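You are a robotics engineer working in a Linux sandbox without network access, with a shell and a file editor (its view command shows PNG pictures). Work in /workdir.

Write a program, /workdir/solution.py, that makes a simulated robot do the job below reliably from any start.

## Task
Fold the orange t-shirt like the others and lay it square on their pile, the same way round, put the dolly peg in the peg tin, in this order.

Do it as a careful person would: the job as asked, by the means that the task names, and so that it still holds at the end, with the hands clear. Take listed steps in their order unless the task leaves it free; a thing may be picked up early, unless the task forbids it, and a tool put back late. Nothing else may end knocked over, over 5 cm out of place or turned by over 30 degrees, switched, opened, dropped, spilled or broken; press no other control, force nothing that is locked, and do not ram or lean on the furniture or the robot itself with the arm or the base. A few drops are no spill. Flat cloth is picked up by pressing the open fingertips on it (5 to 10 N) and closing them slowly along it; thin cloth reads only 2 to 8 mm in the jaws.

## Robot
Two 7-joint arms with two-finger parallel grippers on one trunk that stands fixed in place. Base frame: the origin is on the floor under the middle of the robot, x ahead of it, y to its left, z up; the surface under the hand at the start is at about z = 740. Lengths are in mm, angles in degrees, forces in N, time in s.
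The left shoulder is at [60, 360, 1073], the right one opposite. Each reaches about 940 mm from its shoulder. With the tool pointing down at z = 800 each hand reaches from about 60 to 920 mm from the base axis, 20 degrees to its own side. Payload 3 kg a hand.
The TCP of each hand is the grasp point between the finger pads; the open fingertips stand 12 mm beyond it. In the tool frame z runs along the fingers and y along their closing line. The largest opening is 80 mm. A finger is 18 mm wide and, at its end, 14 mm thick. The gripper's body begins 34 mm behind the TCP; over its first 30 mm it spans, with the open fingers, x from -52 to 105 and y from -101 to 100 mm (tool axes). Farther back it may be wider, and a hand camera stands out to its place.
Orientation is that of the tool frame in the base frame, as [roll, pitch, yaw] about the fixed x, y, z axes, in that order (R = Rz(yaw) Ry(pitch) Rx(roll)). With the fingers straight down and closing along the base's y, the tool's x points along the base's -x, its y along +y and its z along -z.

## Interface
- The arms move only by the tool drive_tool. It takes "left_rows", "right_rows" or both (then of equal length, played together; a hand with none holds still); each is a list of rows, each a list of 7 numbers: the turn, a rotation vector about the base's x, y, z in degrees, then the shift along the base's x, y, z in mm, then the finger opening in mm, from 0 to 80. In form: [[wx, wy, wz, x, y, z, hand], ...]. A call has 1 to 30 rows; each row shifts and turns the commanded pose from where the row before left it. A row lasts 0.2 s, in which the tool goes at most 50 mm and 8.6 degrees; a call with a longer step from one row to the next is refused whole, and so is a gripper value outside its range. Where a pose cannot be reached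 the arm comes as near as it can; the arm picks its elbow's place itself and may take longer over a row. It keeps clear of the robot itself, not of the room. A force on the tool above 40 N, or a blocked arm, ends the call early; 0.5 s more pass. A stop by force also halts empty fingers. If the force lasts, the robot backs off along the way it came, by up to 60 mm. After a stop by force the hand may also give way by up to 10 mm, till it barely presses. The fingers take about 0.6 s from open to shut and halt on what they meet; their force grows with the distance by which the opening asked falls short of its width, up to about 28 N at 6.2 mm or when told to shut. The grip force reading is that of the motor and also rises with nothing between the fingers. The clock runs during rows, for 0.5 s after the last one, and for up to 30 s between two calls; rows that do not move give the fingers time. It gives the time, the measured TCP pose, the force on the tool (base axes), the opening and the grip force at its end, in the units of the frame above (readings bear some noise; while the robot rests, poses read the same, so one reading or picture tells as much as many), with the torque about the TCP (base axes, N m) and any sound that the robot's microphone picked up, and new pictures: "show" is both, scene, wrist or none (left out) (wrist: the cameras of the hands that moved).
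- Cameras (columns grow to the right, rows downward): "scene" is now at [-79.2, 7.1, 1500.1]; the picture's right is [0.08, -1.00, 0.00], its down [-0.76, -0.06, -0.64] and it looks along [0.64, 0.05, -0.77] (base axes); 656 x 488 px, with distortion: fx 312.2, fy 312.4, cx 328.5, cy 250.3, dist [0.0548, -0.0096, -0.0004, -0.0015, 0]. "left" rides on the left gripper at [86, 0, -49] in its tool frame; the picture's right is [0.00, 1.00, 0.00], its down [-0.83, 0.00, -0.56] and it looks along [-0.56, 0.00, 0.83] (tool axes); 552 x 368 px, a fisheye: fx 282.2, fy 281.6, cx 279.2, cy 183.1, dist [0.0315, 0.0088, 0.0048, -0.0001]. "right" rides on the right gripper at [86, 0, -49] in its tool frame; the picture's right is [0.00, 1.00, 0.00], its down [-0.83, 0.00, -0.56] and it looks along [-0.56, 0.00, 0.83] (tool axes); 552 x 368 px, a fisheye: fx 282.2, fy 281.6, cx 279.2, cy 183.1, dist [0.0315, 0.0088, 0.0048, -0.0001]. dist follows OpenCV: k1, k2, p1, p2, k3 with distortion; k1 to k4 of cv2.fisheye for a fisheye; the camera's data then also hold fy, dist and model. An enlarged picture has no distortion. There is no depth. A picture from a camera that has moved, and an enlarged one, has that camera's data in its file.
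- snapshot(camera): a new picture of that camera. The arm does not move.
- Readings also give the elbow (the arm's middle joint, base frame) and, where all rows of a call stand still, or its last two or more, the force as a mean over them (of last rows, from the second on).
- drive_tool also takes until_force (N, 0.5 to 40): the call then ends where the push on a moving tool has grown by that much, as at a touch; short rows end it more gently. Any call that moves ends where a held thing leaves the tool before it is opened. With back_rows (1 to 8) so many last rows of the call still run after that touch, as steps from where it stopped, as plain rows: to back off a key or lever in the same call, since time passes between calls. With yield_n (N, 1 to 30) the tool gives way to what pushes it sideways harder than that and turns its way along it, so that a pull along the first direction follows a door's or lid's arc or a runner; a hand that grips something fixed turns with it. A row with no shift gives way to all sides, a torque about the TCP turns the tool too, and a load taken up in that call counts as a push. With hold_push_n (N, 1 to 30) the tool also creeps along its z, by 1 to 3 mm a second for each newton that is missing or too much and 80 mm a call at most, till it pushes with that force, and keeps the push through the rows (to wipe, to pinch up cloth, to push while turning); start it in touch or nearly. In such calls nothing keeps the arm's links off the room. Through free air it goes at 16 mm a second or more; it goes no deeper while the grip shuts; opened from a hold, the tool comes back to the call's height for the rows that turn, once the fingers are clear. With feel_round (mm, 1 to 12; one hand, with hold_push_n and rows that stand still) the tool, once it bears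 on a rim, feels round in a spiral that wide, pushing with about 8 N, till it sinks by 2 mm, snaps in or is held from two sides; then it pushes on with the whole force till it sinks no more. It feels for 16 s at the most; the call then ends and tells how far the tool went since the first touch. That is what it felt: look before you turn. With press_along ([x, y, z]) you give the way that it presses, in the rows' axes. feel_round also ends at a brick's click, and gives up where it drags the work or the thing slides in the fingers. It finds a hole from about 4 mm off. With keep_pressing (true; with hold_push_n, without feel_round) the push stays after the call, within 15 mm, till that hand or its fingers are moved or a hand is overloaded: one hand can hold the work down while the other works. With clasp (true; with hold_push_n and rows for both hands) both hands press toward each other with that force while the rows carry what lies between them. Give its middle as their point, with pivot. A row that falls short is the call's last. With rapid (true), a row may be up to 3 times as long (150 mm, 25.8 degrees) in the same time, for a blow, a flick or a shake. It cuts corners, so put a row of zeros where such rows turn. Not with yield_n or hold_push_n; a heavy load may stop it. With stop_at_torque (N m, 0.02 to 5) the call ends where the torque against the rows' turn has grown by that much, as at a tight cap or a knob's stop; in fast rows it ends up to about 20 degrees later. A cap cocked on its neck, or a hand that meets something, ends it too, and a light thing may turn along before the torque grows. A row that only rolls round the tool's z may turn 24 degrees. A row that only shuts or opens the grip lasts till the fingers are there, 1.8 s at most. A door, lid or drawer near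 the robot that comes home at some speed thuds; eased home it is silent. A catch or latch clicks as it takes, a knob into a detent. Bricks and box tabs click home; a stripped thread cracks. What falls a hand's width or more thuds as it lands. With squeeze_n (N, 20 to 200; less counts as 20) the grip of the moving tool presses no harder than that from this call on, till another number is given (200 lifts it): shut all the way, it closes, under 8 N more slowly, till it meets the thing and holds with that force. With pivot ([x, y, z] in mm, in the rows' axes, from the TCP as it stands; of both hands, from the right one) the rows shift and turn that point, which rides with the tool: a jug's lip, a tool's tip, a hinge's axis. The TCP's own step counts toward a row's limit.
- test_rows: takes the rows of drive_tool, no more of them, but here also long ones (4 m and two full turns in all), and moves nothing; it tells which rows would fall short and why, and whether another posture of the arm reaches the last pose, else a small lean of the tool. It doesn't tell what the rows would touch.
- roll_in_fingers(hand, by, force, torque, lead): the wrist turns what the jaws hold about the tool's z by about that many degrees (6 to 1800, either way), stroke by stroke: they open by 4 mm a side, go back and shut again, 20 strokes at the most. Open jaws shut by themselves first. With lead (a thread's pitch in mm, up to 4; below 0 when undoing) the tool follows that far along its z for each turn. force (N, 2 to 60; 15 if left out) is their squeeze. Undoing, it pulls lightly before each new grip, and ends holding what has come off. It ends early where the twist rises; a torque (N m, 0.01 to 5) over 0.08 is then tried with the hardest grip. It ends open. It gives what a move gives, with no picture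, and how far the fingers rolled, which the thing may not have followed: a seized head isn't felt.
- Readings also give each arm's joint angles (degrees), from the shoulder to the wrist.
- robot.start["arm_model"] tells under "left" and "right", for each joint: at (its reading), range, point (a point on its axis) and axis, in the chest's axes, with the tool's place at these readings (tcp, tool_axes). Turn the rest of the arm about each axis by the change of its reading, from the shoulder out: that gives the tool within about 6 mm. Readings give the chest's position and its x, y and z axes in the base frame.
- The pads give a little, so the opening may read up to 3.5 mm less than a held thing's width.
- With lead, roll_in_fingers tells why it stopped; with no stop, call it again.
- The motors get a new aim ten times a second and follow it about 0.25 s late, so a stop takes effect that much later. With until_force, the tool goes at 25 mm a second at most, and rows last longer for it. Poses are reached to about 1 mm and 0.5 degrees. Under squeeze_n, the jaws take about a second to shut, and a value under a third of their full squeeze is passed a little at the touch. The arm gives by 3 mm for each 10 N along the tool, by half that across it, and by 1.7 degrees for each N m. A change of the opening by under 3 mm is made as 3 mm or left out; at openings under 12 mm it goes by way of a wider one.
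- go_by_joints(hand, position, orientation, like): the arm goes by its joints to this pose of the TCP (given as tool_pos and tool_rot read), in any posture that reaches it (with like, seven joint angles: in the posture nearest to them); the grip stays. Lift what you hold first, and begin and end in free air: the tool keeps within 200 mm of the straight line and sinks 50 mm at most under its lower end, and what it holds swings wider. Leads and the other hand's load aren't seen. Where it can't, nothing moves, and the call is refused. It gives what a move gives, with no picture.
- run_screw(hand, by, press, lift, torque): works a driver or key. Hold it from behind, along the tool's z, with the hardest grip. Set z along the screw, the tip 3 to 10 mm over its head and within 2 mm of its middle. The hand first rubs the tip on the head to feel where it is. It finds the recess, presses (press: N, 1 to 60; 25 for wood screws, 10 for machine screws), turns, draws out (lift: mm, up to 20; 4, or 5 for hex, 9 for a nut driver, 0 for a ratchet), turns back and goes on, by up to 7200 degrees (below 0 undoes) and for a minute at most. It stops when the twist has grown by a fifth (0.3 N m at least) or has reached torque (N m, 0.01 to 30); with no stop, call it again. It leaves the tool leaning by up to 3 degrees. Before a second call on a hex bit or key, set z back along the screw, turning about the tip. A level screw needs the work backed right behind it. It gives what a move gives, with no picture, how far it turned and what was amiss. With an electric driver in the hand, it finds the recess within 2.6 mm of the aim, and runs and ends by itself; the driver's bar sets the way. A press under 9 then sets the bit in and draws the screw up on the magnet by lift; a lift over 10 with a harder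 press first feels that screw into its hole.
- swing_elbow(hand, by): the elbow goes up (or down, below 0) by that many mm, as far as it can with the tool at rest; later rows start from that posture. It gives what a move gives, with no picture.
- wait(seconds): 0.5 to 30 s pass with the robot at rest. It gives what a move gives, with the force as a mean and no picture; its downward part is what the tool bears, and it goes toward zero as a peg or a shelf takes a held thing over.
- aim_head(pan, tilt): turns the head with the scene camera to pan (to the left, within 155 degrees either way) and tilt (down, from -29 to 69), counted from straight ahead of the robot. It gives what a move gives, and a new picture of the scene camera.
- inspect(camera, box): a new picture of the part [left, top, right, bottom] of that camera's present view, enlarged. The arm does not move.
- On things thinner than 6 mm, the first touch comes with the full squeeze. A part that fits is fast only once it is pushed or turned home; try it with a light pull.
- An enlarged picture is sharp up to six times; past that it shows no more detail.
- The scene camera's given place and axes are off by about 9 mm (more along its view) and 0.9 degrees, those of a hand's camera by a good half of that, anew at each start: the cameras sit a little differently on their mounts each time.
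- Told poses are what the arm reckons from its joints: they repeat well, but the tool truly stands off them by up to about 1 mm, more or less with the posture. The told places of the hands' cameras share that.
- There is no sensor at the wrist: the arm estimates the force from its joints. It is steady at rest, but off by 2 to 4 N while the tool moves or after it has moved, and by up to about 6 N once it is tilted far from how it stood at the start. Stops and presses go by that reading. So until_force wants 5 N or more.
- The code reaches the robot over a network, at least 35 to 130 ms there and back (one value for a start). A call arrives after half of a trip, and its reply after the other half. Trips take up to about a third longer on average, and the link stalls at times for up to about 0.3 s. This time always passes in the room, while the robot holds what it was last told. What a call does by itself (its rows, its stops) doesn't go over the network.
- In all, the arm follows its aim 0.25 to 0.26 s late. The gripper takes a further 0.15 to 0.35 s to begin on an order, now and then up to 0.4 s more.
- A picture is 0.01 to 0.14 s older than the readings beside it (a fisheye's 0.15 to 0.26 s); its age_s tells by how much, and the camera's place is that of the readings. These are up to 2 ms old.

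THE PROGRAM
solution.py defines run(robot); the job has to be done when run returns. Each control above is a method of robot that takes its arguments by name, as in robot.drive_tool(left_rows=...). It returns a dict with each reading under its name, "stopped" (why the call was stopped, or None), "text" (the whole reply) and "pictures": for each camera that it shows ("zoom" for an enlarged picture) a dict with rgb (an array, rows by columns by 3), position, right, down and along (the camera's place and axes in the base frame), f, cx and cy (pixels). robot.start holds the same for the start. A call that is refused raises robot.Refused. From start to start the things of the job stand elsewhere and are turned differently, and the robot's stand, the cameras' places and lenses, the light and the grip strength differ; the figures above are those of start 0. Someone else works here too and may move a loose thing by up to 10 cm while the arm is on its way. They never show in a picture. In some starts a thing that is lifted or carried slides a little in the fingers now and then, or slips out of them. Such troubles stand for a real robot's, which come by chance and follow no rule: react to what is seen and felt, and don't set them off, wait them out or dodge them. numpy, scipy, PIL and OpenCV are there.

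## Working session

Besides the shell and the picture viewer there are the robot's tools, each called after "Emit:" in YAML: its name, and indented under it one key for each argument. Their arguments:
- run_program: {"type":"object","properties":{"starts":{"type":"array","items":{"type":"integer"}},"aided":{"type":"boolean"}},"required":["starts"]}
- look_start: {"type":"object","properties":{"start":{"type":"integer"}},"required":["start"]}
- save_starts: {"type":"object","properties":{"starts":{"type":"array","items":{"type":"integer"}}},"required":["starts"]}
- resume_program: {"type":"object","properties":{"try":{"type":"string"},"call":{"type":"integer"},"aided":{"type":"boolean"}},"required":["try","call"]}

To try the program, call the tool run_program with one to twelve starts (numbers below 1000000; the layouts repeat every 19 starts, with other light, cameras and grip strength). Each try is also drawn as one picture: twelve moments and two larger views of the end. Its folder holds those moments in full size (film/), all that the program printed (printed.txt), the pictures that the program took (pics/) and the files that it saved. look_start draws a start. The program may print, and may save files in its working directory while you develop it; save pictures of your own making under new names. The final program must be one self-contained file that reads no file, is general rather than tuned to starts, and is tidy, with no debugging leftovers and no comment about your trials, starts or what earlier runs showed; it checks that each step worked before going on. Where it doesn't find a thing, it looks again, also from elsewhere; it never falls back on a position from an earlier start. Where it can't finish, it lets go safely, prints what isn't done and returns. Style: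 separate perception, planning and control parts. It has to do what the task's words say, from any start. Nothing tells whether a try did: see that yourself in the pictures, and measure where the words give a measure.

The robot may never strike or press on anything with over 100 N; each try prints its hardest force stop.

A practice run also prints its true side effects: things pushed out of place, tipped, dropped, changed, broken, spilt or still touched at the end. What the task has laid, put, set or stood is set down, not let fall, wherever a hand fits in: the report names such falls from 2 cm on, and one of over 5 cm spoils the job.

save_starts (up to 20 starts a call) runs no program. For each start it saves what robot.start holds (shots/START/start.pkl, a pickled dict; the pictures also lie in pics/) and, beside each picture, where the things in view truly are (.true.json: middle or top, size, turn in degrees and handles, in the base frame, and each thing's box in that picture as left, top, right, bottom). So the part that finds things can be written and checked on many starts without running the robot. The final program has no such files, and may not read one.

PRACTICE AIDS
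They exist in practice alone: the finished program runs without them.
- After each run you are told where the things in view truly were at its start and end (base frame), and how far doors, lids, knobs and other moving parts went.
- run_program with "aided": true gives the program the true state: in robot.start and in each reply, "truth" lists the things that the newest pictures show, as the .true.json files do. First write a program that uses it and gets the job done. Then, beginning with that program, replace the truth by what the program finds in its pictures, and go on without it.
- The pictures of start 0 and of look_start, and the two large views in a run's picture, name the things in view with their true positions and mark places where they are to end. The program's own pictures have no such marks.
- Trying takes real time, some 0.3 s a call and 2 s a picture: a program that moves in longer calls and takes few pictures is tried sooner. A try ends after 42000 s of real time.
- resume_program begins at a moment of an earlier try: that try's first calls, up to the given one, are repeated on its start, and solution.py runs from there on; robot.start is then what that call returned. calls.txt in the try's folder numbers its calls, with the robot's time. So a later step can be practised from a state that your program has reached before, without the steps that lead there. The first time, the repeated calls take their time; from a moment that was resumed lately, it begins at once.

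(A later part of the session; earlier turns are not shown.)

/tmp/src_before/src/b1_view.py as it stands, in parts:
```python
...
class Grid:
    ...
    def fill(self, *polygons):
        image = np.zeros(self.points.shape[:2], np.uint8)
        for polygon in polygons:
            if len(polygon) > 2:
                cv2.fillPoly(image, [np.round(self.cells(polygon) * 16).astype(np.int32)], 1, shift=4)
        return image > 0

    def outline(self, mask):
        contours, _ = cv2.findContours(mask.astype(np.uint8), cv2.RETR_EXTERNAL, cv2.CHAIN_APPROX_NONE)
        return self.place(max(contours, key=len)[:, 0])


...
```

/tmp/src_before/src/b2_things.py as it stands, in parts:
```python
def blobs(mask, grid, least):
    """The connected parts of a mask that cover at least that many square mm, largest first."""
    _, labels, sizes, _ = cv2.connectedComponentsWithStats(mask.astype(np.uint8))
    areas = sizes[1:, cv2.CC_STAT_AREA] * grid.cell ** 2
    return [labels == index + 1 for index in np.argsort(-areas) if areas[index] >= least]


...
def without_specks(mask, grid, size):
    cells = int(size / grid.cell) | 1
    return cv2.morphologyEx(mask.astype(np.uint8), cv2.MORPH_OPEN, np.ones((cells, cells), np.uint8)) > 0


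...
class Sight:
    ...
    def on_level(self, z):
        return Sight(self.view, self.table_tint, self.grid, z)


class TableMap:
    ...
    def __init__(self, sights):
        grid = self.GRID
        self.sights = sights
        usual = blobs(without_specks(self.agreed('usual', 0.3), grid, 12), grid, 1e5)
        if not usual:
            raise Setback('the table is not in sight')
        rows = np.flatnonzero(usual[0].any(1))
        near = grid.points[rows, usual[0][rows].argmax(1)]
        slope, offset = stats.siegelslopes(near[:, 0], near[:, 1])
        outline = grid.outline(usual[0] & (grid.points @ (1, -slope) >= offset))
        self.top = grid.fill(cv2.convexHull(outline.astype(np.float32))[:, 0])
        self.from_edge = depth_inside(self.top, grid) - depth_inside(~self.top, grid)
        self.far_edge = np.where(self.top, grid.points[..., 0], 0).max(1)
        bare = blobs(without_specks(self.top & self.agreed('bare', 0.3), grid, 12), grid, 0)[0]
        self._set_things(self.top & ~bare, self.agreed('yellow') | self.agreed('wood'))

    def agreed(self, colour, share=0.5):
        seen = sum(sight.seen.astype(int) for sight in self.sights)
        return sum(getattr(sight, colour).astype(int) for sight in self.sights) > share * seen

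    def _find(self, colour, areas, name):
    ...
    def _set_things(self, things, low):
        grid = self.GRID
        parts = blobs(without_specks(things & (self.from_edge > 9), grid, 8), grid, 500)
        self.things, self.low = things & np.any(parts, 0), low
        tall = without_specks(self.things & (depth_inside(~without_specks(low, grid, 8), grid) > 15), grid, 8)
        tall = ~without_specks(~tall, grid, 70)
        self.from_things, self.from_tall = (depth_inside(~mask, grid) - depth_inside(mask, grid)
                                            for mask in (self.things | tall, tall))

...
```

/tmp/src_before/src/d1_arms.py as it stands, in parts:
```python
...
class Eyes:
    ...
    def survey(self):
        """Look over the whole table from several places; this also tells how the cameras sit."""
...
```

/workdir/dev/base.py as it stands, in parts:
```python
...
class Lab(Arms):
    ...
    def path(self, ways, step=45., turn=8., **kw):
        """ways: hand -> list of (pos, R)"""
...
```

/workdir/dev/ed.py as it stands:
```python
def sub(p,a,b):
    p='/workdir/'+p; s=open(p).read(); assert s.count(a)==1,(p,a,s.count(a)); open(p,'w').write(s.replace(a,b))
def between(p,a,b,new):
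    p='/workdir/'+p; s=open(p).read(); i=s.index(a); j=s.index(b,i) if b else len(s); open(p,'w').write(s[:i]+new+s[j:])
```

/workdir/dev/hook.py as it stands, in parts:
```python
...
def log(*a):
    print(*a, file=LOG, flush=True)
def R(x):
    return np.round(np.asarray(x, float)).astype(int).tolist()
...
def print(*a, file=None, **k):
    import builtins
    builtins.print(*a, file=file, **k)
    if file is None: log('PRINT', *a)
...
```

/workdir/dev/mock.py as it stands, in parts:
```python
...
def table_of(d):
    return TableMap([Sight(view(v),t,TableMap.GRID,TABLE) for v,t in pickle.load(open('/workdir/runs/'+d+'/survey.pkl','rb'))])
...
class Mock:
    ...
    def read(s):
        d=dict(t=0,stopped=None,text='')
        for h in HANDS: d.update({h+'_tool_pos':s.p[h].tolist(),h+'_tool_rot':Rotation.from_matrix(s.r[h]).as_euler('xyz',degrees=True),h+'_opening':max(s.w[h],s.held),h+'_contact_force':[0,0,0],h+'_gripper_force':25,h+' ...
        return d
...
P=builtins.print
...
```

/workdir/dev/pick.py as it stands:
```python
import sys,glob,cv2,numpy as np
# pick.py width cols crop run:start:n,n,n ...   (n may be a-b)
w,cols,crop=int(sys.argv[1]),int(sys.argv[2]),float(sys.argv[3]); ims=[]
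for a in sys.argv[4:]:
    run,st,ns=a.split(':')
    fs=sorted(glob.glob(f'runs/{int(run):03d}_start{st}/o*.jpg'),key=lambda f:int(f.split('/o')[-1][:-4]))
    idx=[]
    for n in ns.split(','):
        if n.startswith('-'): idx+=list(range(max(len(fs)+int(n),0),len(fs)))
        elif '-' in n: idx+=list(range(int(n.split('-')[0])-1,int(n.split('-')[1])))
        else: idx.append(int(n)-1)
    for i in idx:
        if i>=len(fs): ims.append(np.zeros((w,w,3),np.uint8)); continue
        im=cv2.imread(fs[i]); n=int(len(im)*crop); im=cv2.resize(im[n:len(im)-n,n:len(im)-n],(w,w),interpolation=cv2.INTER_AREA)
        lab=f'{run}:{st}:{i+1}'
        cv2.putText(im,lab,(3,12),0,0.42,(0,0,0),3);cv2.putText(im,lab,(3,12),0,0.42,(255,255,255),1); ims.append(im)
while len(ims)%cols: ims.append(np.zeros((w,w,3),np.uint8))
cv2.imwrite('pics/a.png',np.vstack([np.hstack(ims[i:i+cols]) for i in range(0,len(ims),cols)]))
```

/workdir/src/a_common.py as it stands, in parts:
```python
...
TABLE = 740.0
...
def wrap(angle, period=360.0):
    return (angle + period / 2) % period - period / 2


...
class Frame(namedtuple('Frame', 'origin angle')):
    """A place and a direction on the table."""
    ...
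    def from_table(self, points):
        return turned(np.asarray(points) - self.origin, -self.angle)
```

View /workdir/pics/a.png

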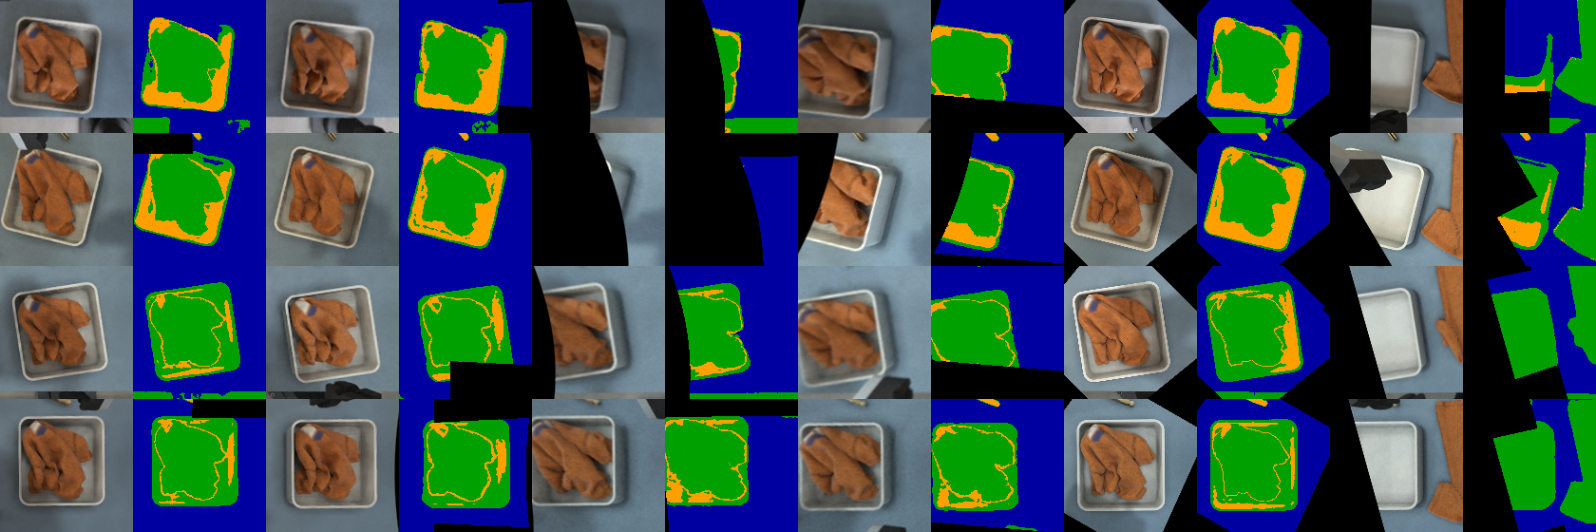

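```bash
cd /workdir && cat > /tmp/s.py <<'E'
exec(open('/workdir/dev/mock.py').read())
ds=[os.path.basename(d) for d in sorted(glob.glob('/workdir/runs/03[01478]_*')+glob.glob('/workdir/runs/029_*')) if os.path.exists(d+'/survey.pkl') and open(d+'/log.txt').read().count('MOUNTS')==1]
res={}
for d in ds:
    o=pickle.load(open(f'/workdir/runs/{d}/o02.pkl','rb')); b=[x for x in o['truth'] if 'basket' in x['name']][0]
    F=Frame(np.array(b['centre'][:2]),wrap(b['yaw'],90)); half=np.array(b['size'][:2])[::-1 if abs(wrap(b['yaw'],180))>45 else 1]/2
    t=table_of(d); g=t.GRID; seen=sum(s.seen.astype(int) for s in t.sights)
    lo=[s.seen&~s.bare for s in t.sights]; hi=[(lambda s:~s.bare)(s.on_level(TABLE+48)) for s in t.sights]
    both=sum((a&c).astype(int) for a,c in zip(lo,hi)); lo=sum(a.astype(int) for a in lo)
    for name,m in (('lo.25',lo>.25*seen),('lo.4',lo>.4*seen),('both.15',both>.15*seen),('both.25',both>.25*seen)):
      for size in (40,70):
        parts=blobs(without_specks(ndimage.binary_fill_holes(m&t.top),g,size),g,25e3)
        p=[p for p in parts if g.read(p.astype(float),F.origin[None])[0]>.5][0]
        c=F.from_table(cv2.boxPoints(cv2.minAreaRect(g.outline(p).astype(np.float32))))
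        e=[np.sort(c[:,k]*s)[2:]-half[k] for k,s in ((1,-1),(0,1),(1,1),(0,-1))]
        res.setdefault((name,size),[]).append(np.ravel(e))
P(len(ds),'lane side lo hi, far side, left, near')
for k,v in res.items():
    v=np.array(v); P(k,'min',R(v.min(0)),'med',R(np.median(v,0)),'max',R(v.max(0)))
E
timeout 570 python /tmp/s.py
```

```text
46 lane side lo hi, far side, left, near
('lo.25', 40) min [-1, 8, -2, 16, 20, 24, 3, 17] med [23, 31, 29, 33, 38, 45, 26, 34] max [47, 63, 48, 54, 94, 99, 40, 56]
('lo.25', 70) min [-4, 8, -5, 16, 13, 24, 1, 18] med [19, 31, 26, 36, 30, 42, 21, 35] max [44, 60, 48, 61, 55, 78, 40, 53]
('lo.4', 40) min [-1, 5, -2, 10, -2, -1, 9, 15] med [18, 21, 18, 21, 20, 23, 23, 25] max [44, 49, 32, 35, 76, 81, 34, 40]
('lo.4', 70) min [-12, 5, -9, 10, -16, -3, 2, 14] med [12, 20, 16, 21, 19, 25, 19, 25] max [38, 49, 30, 36, 37, 42, 34, 46]
('both.15', 40) min [-19, 5, -44, 5, -12, 7, -16, 5] med [4, 10, 3, 17, 51, 59, 14, 33] max [72, 73, 57, 57, 194, 239, 54, 87]
('both.15', 70) min [-34, 5, -33, 5, -25, 8, -39, 5] med [1, 14, 1, 17, 23, 34, 14, 32] max [19, 52, 42, 57, 90, 113, 48, 67]
('both.25', 40) min [1, 4, -1, 4, 3, 4, 2, 4] med [4, 7, 5, 7, 6, 9, 7, 10] max [7, 10, 27, 32, 40, 45, 41, 42]
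('both.25', 70) min [-1, 4, -6, 2, 1, 4, 2, 4] med [4, 6, 5, 7, 5, 8, 6, 9] max [6, 11, 27, 32, 18, 20, 37, 42]
```

```bash
cd /workdir && python - <<'E'
exec(open('dev/ed.py').read())
sub('src/b2_things.py','''        self.sights = sights
        usual =''','''        self.sights, self.seen = sights, sum(sight.seen.astype(int) for sight in sights)
        usual =''')
sub('src/b2_things.py','''        bare = blobs(without_specks(self.top & self.agreed('bare', 0.3), grid, 12), grid, 0)[0]
''','''        self.boxes = self._find_boxes()
        bare = blobs(without_specks(self.top & self.agreed('bare', 0.3), grid, 12), grid, 0)[0]
''')
sub('src/b2_things.py','''        seen = sum(sight.seen.astype(int) for sight in self.sights)
        return sum(getattr(sight, colour).astype(int) for sight in self.sights) > share * seen
''','''        return sum(getattr(sight, colour).astype(int) for sight in self.sights) > share * self.seen

    def _find_boxes(self):
        """The oblongs that the large things cover; the basket's walls are told from the table only in some views."""
        grid = self.GRID
        votes = sum((sight.seen & ~sight.bare & ~sight.on_level(TABLE + 48).bare).astype(int) for sight in self.sights)
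        solid = without_specks(ndimage.binary_fill_holes(self.top & (votes > 0.25 * self.seen)), grid, 70)
        return grid.fill(*(cv2.boxPoints(cv2.minAreaRect(grid.outline(part).astype(np.float32)))
                           for part in blobs(solid, grid, 25e3)))
''')
sub('src/b2_things.py',"tall = ~without_specks(~tall, grid, 70)","tall = ~without_specks(~(tall | self.boxes), grid, 70)")
E
python dev/pick.py 266 6 0.1 38:268:13,15,17,19,20,22,24,25,27,29,31 38:266:16,19,21,23,25,27,43,45,47,48 38:279:15,17,21,23,25,58,60,62 38:284:30,31,32 38:266:33 38:271:36,51
```

```text
(no output)
```

View /workdir/pics/a.png

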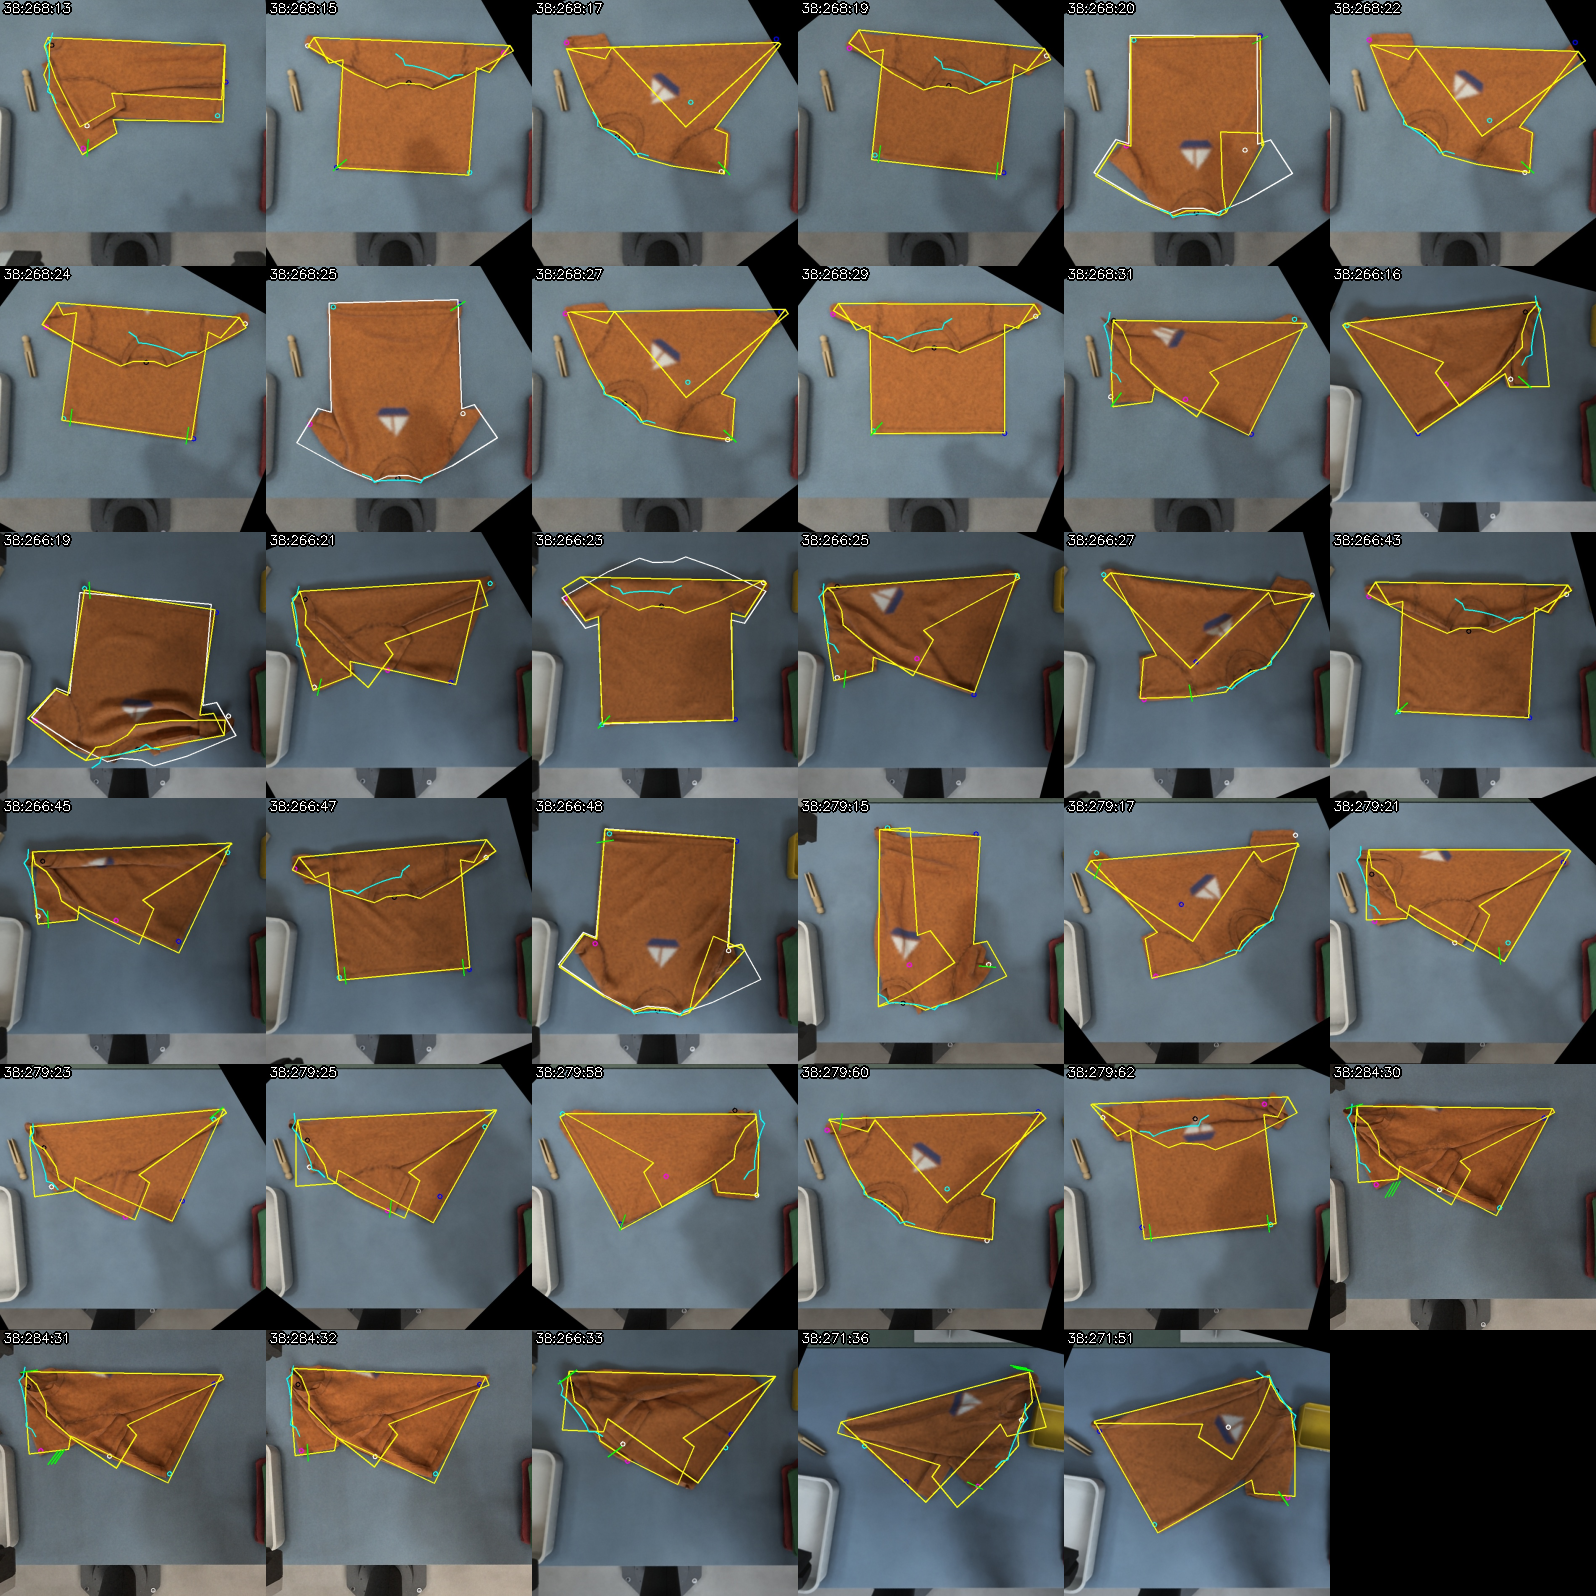

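```bash
cd /workdir && awk '/^PEG/{p=1} p' runs/038_start269/log.txt | grep -v survey | cut -c1-170 | head -40; python dev/pick.py 300 5 0.0 38:269:136-140 38:284:71-75 38:273:53-57; cat > /tmp/s.py <<'E'
import pickle
for d,ns in (('269',range(136,141)),('284',range(71,78)),('273',range(53,58))):
  for n in ns:
    print(d,n,[(t['centre'],t['yaw'],t.get('tilt')) for t in pickle.load(open(f'/workdir/runs/038_start{d}/o{n:02d}.pkl','rb'))['truth'] if 'dolly' in t['name']])
E
python /tmp/s.py; awk '/^LOOK/{n=$2} n==72' runs/038_start284/log.txt | cut -c1-250
```

```text
PEG
t=3035/6490 look.look.travel r[696, -632, 1040, 165, -23, 6] f[2, 0, 0] w79.8 g0 
LOOK 136 call 1387 [[504, -687, 790], [503, -767, 793], [446, -817, 794], [448, -774, 799]] [541, -732, 783] 0.28 825.0
  SLAB [745, -640] 71.1 [130, 101] 0.960
t=3043/6496 look.look.travel l[738, -38, 1040, -135, -17, -17] f[2, 2, 0] w80.1 g0 
LOOK 137 call 1391 [[504, -687, 790], [503, -767, 793], [446, -817, 794], [448, -774, 799]] [541, -732, 783] 0.28 825.0
t=3054/6504 work.take.travel r[774, 0, 788, 48, -8, -9] f[2, 1, -1] w39.8 g0 
t=3056/6506 f.work.take r[774, 1, 754, 48, -8, -9] f[1, 1, 2] w39.8 g0 
t=3058/6507 f.work.take r[774, 2, 754, 48, -8, -9] f[1, 2, 1] w11.7 g35 
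t=3064/6515 work.bring.carry r[742, -642, 797, 71, -4, -11] f[1, 1, -1] w11.7 g35 
LOOK 138 call 1398 [[504, -687, 790], [503, -767, 793], [446, -817, 794], [448, -774, 799]] [541, -732, 783] 0.28 825.0
t=3066/6519 f.work.bring r[744, -641, 760, 71, -4, -11] f[0, -1, 3] w11.4 g35 
t=3068/6520 work.bring.open_and_rise r[744, -641, 823, 71, -4, -11] f[1, 0, 0] w29.4 g0 
t=3070/6521 look.travel.rise r[744, -640, 1031, 71, -4, -11] f[0, 0, -1] w79.8 g0 
t=3072/6523 look.look.travel r[760, -584, 1040, 75, 6, 23] f[0, 1, 2] w79.8 g0 
LOOK 139 call 1404 [[504, -687, 790], [503, -767, 793], [446, -817, 794], [448, -774, 799]] [541, -732, 783] 0.28 825.0
  SLAB [746, -637] 65.7 [134, 106] 0.803
t=3074/6525 look.look.travel r[759, -585, 1040, 75, 6, 23] f[0, 1, 2] w79.8 g0 
LOOK 140 call 1406 [[504, -687, 790], [503, -767, 793], [446, -817, 794], [448, -774, 799]] [541, -732, 783] 0.28 825.0
PRINT Setback: no hand gets at both the peg and its tin
MOUNTS {'left': [-9.757, 1.355, 5.85, -0.382, 0.204, 0.02], 'right': [-7.218, -1.518, 3.544, -0.136, -0.65, -0.336]} {'left': [-0.087, 0.009], 'right': [-0.142, 0.015]}
PRINT Setback: the dolly peg is not in sight
MOUNTS {'left': [-9.116, 0.949, 6.594, -0.334, 0.166, -0.137], 'right': [-6.088, -1.855, 2.134, -0.125, -0.674, -0.426]} {'left': [-0.087, 0.009], 'right': [-0.142, 0.015
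PRINT Setback: the dolly peg is not in sight
MOUNTS {'left': [-9.27, 1.165, 6.811, -0.392, 0.124, -0.003], 'right': [-6.799, -2.715, 3.568, -0.139, -0.734, -0.473]} {'left': [-0.087, 0.009], 'right': [-0.142, 0.015]
PRINT Setback: the dolly peg is not in sight
PRINT Not done: the dolly peg is not in its tin
MOUNTS {'left': [-8.534, 1.545, 6.201, -0.378, 0.116, 0.007], 'right': [-6.311, -1.726, 3.329, -0.071, -0.703, -0.502]} {'left': [-0.087, 0.009], 'right': [-0.142, 0.015]
269 136 [([774.0, 2.0, 748.0], -132.0, 0)]
269 137 [([774.0, 2.0, 748.0], -132.0, 0)]
269 138 [([758.0, -591.0, 791.0], -107.0, 0)]
269 139 [([759.0, -598.0, 770.0], -108.0, 22)]
269 140 [([759.0, -598.0, 770.0], -108.0, 22)]
284 71 [([700.0, 282.0, 748.0], -138.0, 0)]
284 72 [([700.0, 282.0, 748.0], -138.0, 0)]
284 73 [([652.0, 42.0, 748.0], -120.0, 0)]
284 74 [([652.0, 42.0, 748.0], -120.0, 0)]
284 75 [([784.0, -485.0, 786.0], -111.0, 4)]
284 76 [([785.0, -485.0, 752.0], -111.0, 0)]
284 77 [([785.0, -485.0, 752.0], -111.0, 0)]
273 53 [([803.0, 256.0, 748.0], -41.0, 0)]
273 54 [([803.0, 256.0, 748.0], -41.0, 0)]
273 55 [([803.0, 256.0, 748.0], -41.0, 0)]
273 56 [([803.0, 256.0, 748.0], -41.0, 0)]
273 57 [([629.0, -59.0, 748.0], -60.0, 0)]
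LOOK 72 call 811 [[562, -414, 791], [561, -482, 792], [460, -455, 786], [479, -468, 794]] [600, -467, 783] 0.26 821.0
t=1902/9231 work.take.travel l[703, 280, 790, -138, 9, 0] f[1, 0, 0] w39.8 g0 
t=1904/9232 f.work.take l[703, 280, 756, -137, 9, 0] f[1, 1, 1] w39.8 g0 
t=1905/9233 f.work.take l[703, 280, 756, -137, 9, 0] f[2, 1, 0] w15.1 g25 
t=1909/9238 work.bring.carry l[650, 40, 792, -120, 3, 5] f[1, 1, 1] w0.0 g20 stopped in row 14 (left hand): the held thing left the tool; the commanded pose is now the measured one
PRINT Setback: what was held has slipped out of the fingers
t=1911/9239 look.travel.rise l[650, 40, 1030, -120, 3, 5] f[1, 1, -1] w50.2 g0 
t=1918/9243 look.look.travel r[799, -429, 1041, 75, 6, 23] f[-2, 1, 0] w79.9 g0 
```

View /workdir/pics/a.png

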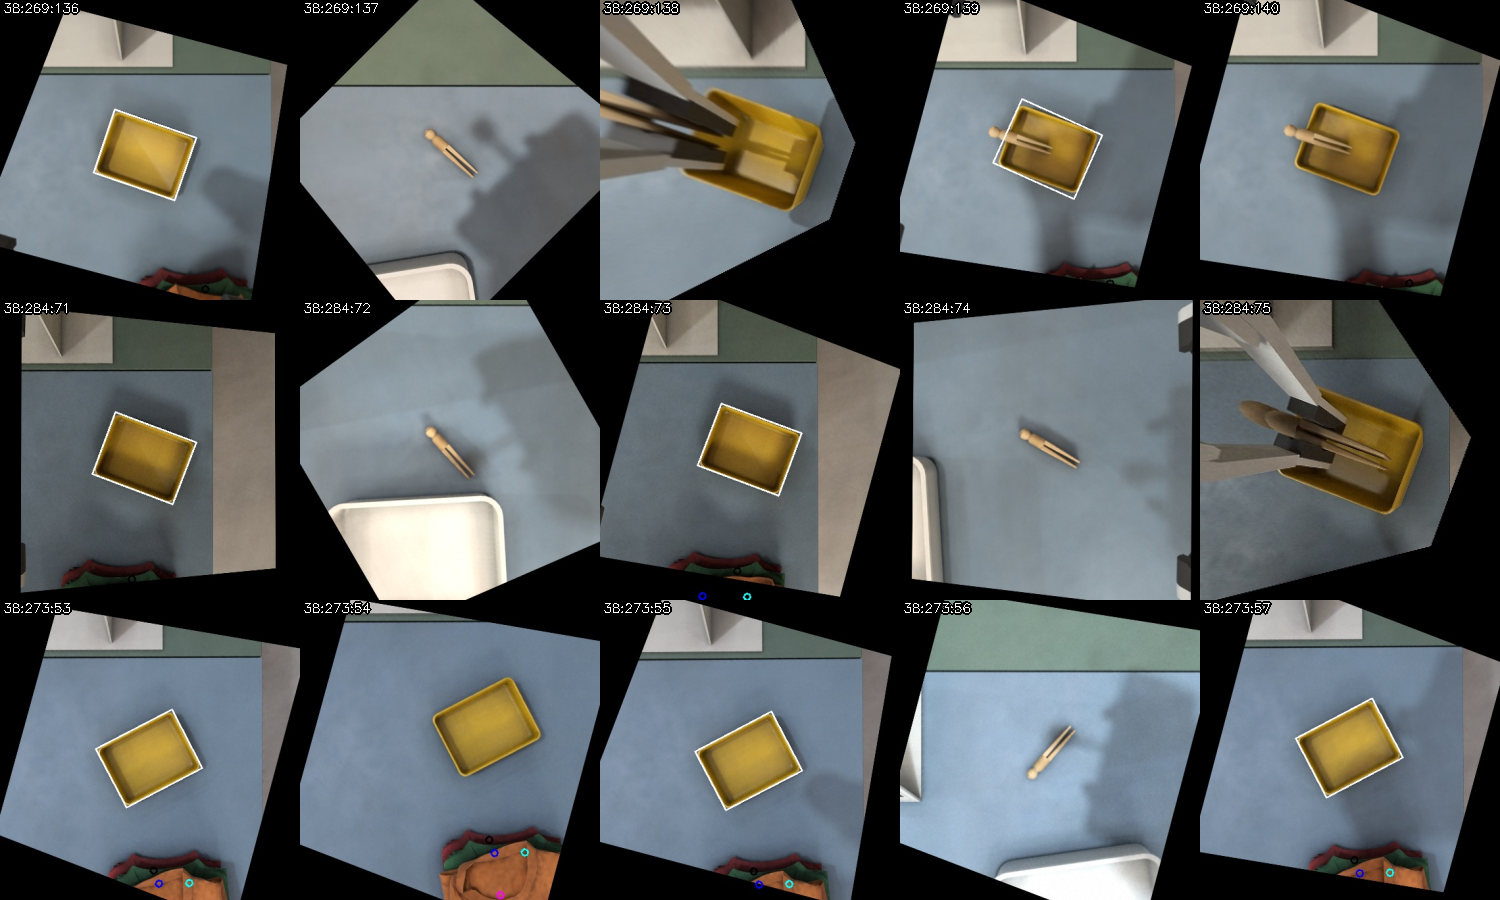

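```bash
cd /workdir && wc -l src/*.py && cat src/a_common.py src/b1_view.py
```

```text
   84 src/a_common.py
  122 src/b1_view.py
  145 src/b2_things.py
  214 src/b3_shirt.py
  104 src/b4_slab.py
  283 src/c1_plan.py
  145 src/c2_fold.py
  215 src/d1_arms.py
  127 src/e1_unfold.py
  246 src/e2_fold.py
 1685 total
"""Fold the orange t-shirt, lay it on the pile of folded shirts, then put the dolly peg in its tin.

Lengths are in mm and angles in degrees, in the base frame. A hand's pose is the vector
[x, y, z, yaw, lean_x, lean_y]: the fingers point down, turned by yaw, and the top of the
hand leans toward (lean_x, lean_y) by that vector's length.
"""
import itertools
from collections import namedtuple
from contextlib import contextmanager, suppress

import cv2
import numpy as np
from scipy import ndimage, optimize, stats
from scipy.spatial.transform import Rotation

TABLE = 740.0
PILE_TOP, TIN_FLOOR, TIN_RIM = TABLE + 42.0, TABLE + 4.0, TABLE + 30.0
PEG_LENGTH, PEG_WIDTH, PEG_OPENING = 100.0, 16.0, 40.0
HANDS = ('left', 'right')
SIDE = {'left': 1.0, 'right': -1.0}
OTHER = {'left': 'right', 'right': 'left'}
DOWN = np.diag([-1.0, 1.0, -1.0])
OPEN = 80.0
# After so many seconds the shirt is not begun anew.
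PATIENCE = 5400.0
# The hands' cameras: place and axes in the tool frame, and their pictures in pixels.
CAMERA = np.array([86.0, 0.0, -49.0])
CAMERA_AXES = np.array([[0.0, 1.0, 0.0], [-0.83, 0.0, -0.56], [-0.56, 0.0, 0.83]])
PICTURE_SIZE, FOCAL_LENGTH, OVEREXPOSED = np.array([552, 368]), 282.0, 240.0


class Setback(Exception):
    """A step did not work; the job lets go, looks again and goes on from what it sees."""


def unit(angle):
    return np.array([np.cos(np.radians(angle)), np.sin(np.radians(angle))])


def heading(vector):
    return np.degrees(np.arctan2(vector[1], vector[0]))


def wrap(angle, period=360.0):
    return (angle + period / 2) % period - period / 2


def length(vectors):
    return np.linalg.norm(vectors, axis=-1)


def turned(points, angle):
    c, s = unit(angle)
    return np.asarray(points, float) @ np.array([[c, s], [-s, c]])


def cheapest(options):
    """Of tuples that begin with a cost, the rest of the one that costs least."""
    return min(options, key=lambda option: option[0])[1:]


def make_pose(point, z, yaw, lean=(0.0, 0.0)):
    return np.array([point[0], point[1], z, yaw, lean[0], lean[1]], float)


def at_height(pose, z):
    return make_pose(pose, z, pose[3], pose[4:])


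def tool_axes(pose):
    lean = Rotation.from_rotvec([-pose[5], pose[4], 0.0], degrees=True)
    return (lean * Rotation.from_euler('z', pose[3], degrees=True)).as_matrix() @ DOWN


class Frame(namedtuple('Frame', 'origin angle')):
    """A place and a direction on the table."""

    def to_table(self, points):
        return self.origin + turned(points, self.angle)

    def from_table(self, points):
        return turned(np.asarray(points) - self.origin, -self.angle)


# ======================================================================================
# Perception
# ======================================================================================

class Grid:
    """A raster on the table: columns run along x and rows along y."""

    def __init__(self, low, high, cell):
        self.low, self.cell = np.array(low, float), cell
        self.points = np.stack(np.meshgrid(*(np.arange(a, b, cell) for a, b in zip(low, high))), -1)

    def place(self, cells):
        return self.low + np.asarray(cells, float) * self.cell

    def cells(self, points):
        return (np.asarray(points) - self.low) / self.cell

    def read(self, image, points):
        cells = self.cells(points)
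        return ndimage.map_coordinates(image, [cells[..., 1], cells[..., 0]], order=1, mode='nearest')

    def fill(self, *polygons):
        image = np.zeros(self.points.shape[:2], np.uint8)
        for polygon in polygons:
            if len(polygon) > 2:
                cv2.fillPoly(image, [np.round(self.cells(polygon) * 16).astype(np.int32)], 1, shift=4)
        return image > 0

    def outline(self, mask):
        contours, _ = cv2.findContours(mask.astype(np.uint8), cv2.RETR_EXTERNAL, cv2.CHAIN_APPROX_NONE)
        return self.place(max(contours, key=len)[:, 0])


class View:
    """A picture of a hand's camera; mount is that camera's shift and turn off its told place."""

    def __init__(self, picture, pose, mount):
        tool = tool_axes(pose)
        told = np.column_stack([picture['right'], picture['down'], picture['along']])
        self.rgb = np.ascontiguousarray(picture['rgb'])
        self.origin = np.array(picture['position']) + tool @ mount[:3]
        self.axes = Rotation.from_rotvec(tool @ mount[3:], degrees=True).as_matrix() @ told
        self.centre = np.array([picture['cx'], picture['cy']])
        self.focal = np.array([picture['f'], picture.get('fy', picture['f'])])
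        self.fisheye = picture['dist'] if picture.get('model') == 'fisheye' else None

    def from_above(self, grid, z):
        """The picture laid on the level z, and where it shows that level clear of the open fingers."""
        points = np.dstack([grid.points, np.full(grid.points.shape[:2], z)])
        local = (points - self.origin) @ self.axes
        across = length(local[..., :2]) + 1e-9
        angle = np.minimum(np.arctan2(across, local[..., 2]), 1.5)
        radius = np.tan(angle) if self.fisheye is None else angle * np.polyval([*self.fisheye[::-1], 1], angle ** 2)
        pixels = (self.centre + self.focal * local[..., :2] * (radius / across)[..., None]).astype(np.float32)
        inside = np.all((pixels > 1) & (pixels < np.array(self.rgb.shape[1::-1]) - 2), -1)
        fingers = (local[..., 1] > 0.31 * local[..., 2]) & (np.abs(local[..., 0]) > 0.28 * local[..., 2])
        return cv2.remap(self.rgb, pixels, None, cv2.INTER_LINEAR), inside & ~fingers

    def bearings(self, points, z):
        rays = np.column_stack([points, np.full(len(points), z)]) - self.origin
        return rays / length(rays)[:, None] @ self.axes


def common_features(views):
    """For each two views, the bearings of the small features that both of them show."""
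    grid, z, patch = Grid((200, -1000), (1100, 1000), 2.0), TABLE + 10, (15, 15)
    details, usable = [], []
    for view in views:
        rgb, seen = view.from_above(grid, z)
        grey = np.log(rgb.mean(-1) + 6)
        fine = cv2.GaussianBlur(grey, (0, 0), 1) - cv2.GaussianBlur(grey, (0, 0), 5)
        details.append(np.clip(128 + 300 * fine, 0, 255).astype(np.uint8))
        usable.append(ndimage.minimum_filter(seen, 25))
    for i, j in itertools.combinations(range(len(views)), 2):
        mask = (usable[i] & usable[j]).astype(np.uint8)
        first = cv2.goodFeaturesToTrack(details[i], 400, 0.02, 6, mask=mask, blockSize=7)
        if first is None:
            continue
        second = cv2.calcOpticalFlowPyrLK(details[i], details[j], first, None, winSize=patch, maxLevel=2)[0]
        alike = [cv2.matchTemplate(cv2.getRectSubPix(details[i], patch, a), cv2.getRectSubPix(details[j], patch, b),
                                   cv2.TM_CCOEFF_NORMED)[0, 0] > 0.85 for a, b in zip(first[:, 0], second[:, 0])]
        yield (i, j, views[i].bearings(grid.place(first[alike, 0]), z),
               views[j].bearings(grid.place(second[alike, 0]), z))


def find_mount(shots):
    """How a hand's camera sits, from pictures at several poses: the rays to one feature must meet."""
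    mount, usual = np.zeros(6), np.array([3.0, 3.0, 3.0, 0.3, 0.3, 0.3])
    pairs = list(common_features([View(picture, pose, mount) for picture, pose in shots]))

    def misses(trial):
        views = [View(picture, pose, trial) for picture, pose in shots]
        pixels = [np.zeros(0)]
        for i, j, first, second in pairs:
            base = views[j].origin - views[i].origin
            a, b = first @ views[i].axes.T, second @ views[j].axes.T
            spread = np.hypot(length(np.cross(a, base)), length(np.cross(b, base)))
            pixels.append(views[i].focal[0] * (np.cross(a, b) @ base) / (spread + 1e-6))
        return np.concatenate(pixels)

    for limit in (10.0, 2.0, 1.0):
        good = np.abs(misses(mount)) < limit
        mount = optimize.least_squares(lambda m: np.r_[misses(m)[good] / 0.5, m / usual], mount,
                                       loss='soft_l1', x_scale=usual).x
    return mount


def tint(rgb):
    """Two colour values that do not depend on brightness: warmth and greenness."""
    level = np.log(cv2.GaussianBlur(rgb.astype(np.float32), (0, 0), 0.8) + 6)
    return np.stack([level[..., 0] - level[..., 2], level[..., 1] - (level[..., 0] + level[..., 2]) / 2], -1)


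def find_table_tint(views):
    """The table's colour as this camera shows it; all other colours are judged against it."""
    grid = Grid((350, -500), (800, 500), 5.0)
    pictures = [view.from_above(grid, TABLE) for view in views]
    tints = np.concatenate([tint(rgb)[seen] for rgb, seen in pictures])
    usual = np.median(tints, 0)
    return np.median(tints[length(tints - usual) < 0.12], 0)
```

```bash
cd /workdir && cat src/b2_things.py
```

```text
def blobs(mask, grid, least):
    """The connected parts of a mask that cover at least that many square mm, largest first."""
    _, labels, sizes, _ = cv2.connectedComponentsWithStats(mask.astype(np.uint8))
    areas = sizes[1:, cv2.CC_STAT_AREA] * grid.cell ** 2
    return [labels == index + 1 for index in np.argsort(-areas) if areas[index] >= least]


def find_blob(mask, grid, areas, name):
    """The outline of the largest part of a mask whose area lies in a range."""
    parts = [part for part in blobs(mask, grid, areas[0]) if part.sum() * grid.cell ** 2 < areas[1]]
    if not parts:
        raise Setback(f'{name} is not in sight')
    return grid.outline(parts[0])


def depth_inside(mask, grid):
    return np.minimum(cv2.distanceTransform(mask.astype(np.uint8), cv2.DIST_L2, 5), 1e4) * grid.cell


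def without_specks(mask, grid, size):
    cells = int(size / grid.cell) | 1
    return cv2.morphologyEx(mask.astype(np.uint8), cv2.MORPH_OPEN, np.ones((cells, cells), np.uint8)) > 0


def bare_table(rgb, tints, seen, grid):
    """Where the colour is the table's usual one, and where it drifts off that only slowly, as with the light."""
    def near(colour):
        return seen & np.all(np.abs(tints - colour) < (0.16, 0.06), -1)

    light = rgb.max(-1).astype(np.float32)
    usual = bare = near(0.0) & (light < OVEREXPOSED)
    window = (int(110 / grid.cell),) * 2
    for _ in range(4):
        wide = without_specks(bare, grid, 40).astype(np.float32)
        share = cv2.blur(wide, window)
        brightest = np.maximum(1.15 * cv2.blur(light * wide, window) / (share + 0.01), OVEREXPOSED)
        drifted = cv2.blur(tints * wide[..., None], window) / (share + 0.08)[..., None]
        bare = usual | near(drifted) & (light < brightest)
    return usual, bare


class Sight:
    """A view laid on a level of the table and sorted by colour."""

    def __init__(self, view, table_tint, grid, z):
        self.view, self.table_tint, self.grid = view, table_tint, grid
        self.rgb, self.seen = view.from_above(grid, z)
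        tints = tint(self.rgb) - table_tint
        warm, green = np.moveaxis(tints, -1, 0)
        self.greenness = green
        self.usual, self.bare = bare_table(self.rgb, tints, self.seen, grid)
        self.orange = without_specks(self.seen & (warm > 0.8) & (np.abs(green + 0.04) < 0.17), grid, 3)
        self.yellow = without_specks(self.seen & (warm > 0.7) & (green > 0.14), grid, 3)
        self.wood = without_specks(self.seen & (np.abs(warm - 0.62) < 0.28) & (np.abs(green - 0.04) < 0.09), grid, 3)
        self.green = without_specks(self.seen & (warm < 0.45) & (green > 0.19), grid, 3)

    def on_level(self, z):
        return Sight(self.view, self.table_tint, self.grid, z)


class TableMap:
    """Where the table is and what stands on it."""

    GRID = Grid((150, -1050), (1150, 900), 3.0)

    def __init__(self, sights):
        grid = self.GRID
        self.sights, self.seen = sights, sum(sight.seen.astype(int) for sight in sights)
        usual = blobs(without_specks(self.agreed('usual', 0.3), grid, 12), grid, 1e5)
        if not usual:
            raise Setback('the table is not in sight')
        rows = np.flatnonzero(usual[0].any(1))
        near = grid.points[rows, usual[0][rows].argmax(1)]
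        slope, offset = stats.siegelslopes(near[:, 0], near[:, 1])
        outline = grid.outline(usual[0] & (grid.points @ (1, -slope) >= offset))
        self.top = grid.fill(cv2.convexHull(outline.astype(np.float32))[:, 0])
        self.from_edge = depth_inside(self.top, grid) - depth_inside(~self.top, grid)
        self.far_edge = np.where(self.top, grid.points[..., 0], 0).max(1)
        self.boxes = self._find_boxes()
        bare = blobs(without_specks(self.top & self.agreed('bare', 0.3), grid, 12), grid, 0)[0]
        self._set_things(self.top & ~bare, self.agreed('yellow') | self.agreed('wood'))

    def agreed(self, colour, share=0.5):
        return sum(getattr(sight, colour).astype(int) for sight in self.sights) > share * self.seen

    def _find_boxes(self):
        """The oblongs that the large things cover; the basket's walls are told from the table only in some views."""
        grid = self.GRID
        votes = sum((sight.seen & ~sight.bare & ~sight.on_level(TABLE + 48).bare).astype(int) for sight in self.sights)
        solid = without_specks(ndimage.binary_fill_holes(self.top & (votes > 0.25 * self.seen)), grid, 70)
        return grid.fill(*(cv2.boxPoints(cv2.minAreaRect(grid.outline(part).astype(np.float32)))
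                           for part in blobs(solid, grid, 25e3)))

    def _find(self, colour, areas, name):
        return find_blob(self.agreed(colour) & (self.from_edge > -9), self.GRID, areas, name).mean(0)

    def find_shirt(self):
        return self._find('orange', (6e3, 3e5), 'the orange shirt')

    def find_pile(self):
        return self._find('green', (15e3, 9e4), 'the pile of shirts')

    def find_tin(self):
        return self._find('yellow', (6e3, 4e4), 'the peg tin')

    def find_peg(self):
        ground = self.agreed('bare') | self.agreed('yellow')
        return find_peg([self.agreed('wood', share) & self.top for share in (0.3, 0.5)], ground, self.GRID).origin

    def _set_things(self, things, low):
        grid = self.GRID
        parts = blobs(without_specks(things & (self.from_edge > 9), grid, 8), grid, 500)
        self.things, self.low = things & np.any(parts, 0), low
        tall = without_specks(self.things & (depth_inside(~without_specks(low, grid, 8), grid) > 15), grid, 8)
        tall = ~without_specks(~(tall | self.boxes), grid, 70)
        self.from_things, self.from_tall = (depth_inside(~mask, grid) - depth_inside(mask, grid)
                                            for mask in (self.things | tall, tall))

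    def update(self, sight):
        """Take in what has moved; what the shirt hides stays as it was last seen."""
        sight = Sight(sight.view, sight.table_tint, self.GRID, TABLE)
        known = ndimage.minimum_filter(sight.seen, 5)
        known &= depth_inside(without_specks(~sight.orange, self.GRID, 110), self.GRID) > 25
        self._set_things(np.where(known, ~sight.bare, self.things),
                         np.where(known, sight.yellow | sight.wood, self.low))

    def leave_out(self, polygon):
        self._set_things(self.things & ~self.GRID.fill(polygon), self.low)

    def clearance(self, points, tall=False):
        """How far points are from all things, or from those that are taller than the tin."""
        return self.GRID.read(self.from_tall if tall else self.from_things, points)

    def inset(self, points):
        return self.GRID.read(self.from_edge, points)

    def overreach(self, points):
        """How far points reach beyond the table's far edge, behind which tall things may stand."""
        rows = self.far_edge > np.median(self.far_edge) - 100
        return (points[:, 0] - np.interp(points[:, 1], self.GRID.points[rows, 0, 1], self.far_edge[rows])).max()

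    def room(self, points):
        return np.minimum(self.clearance(points), self.inset(points))
```

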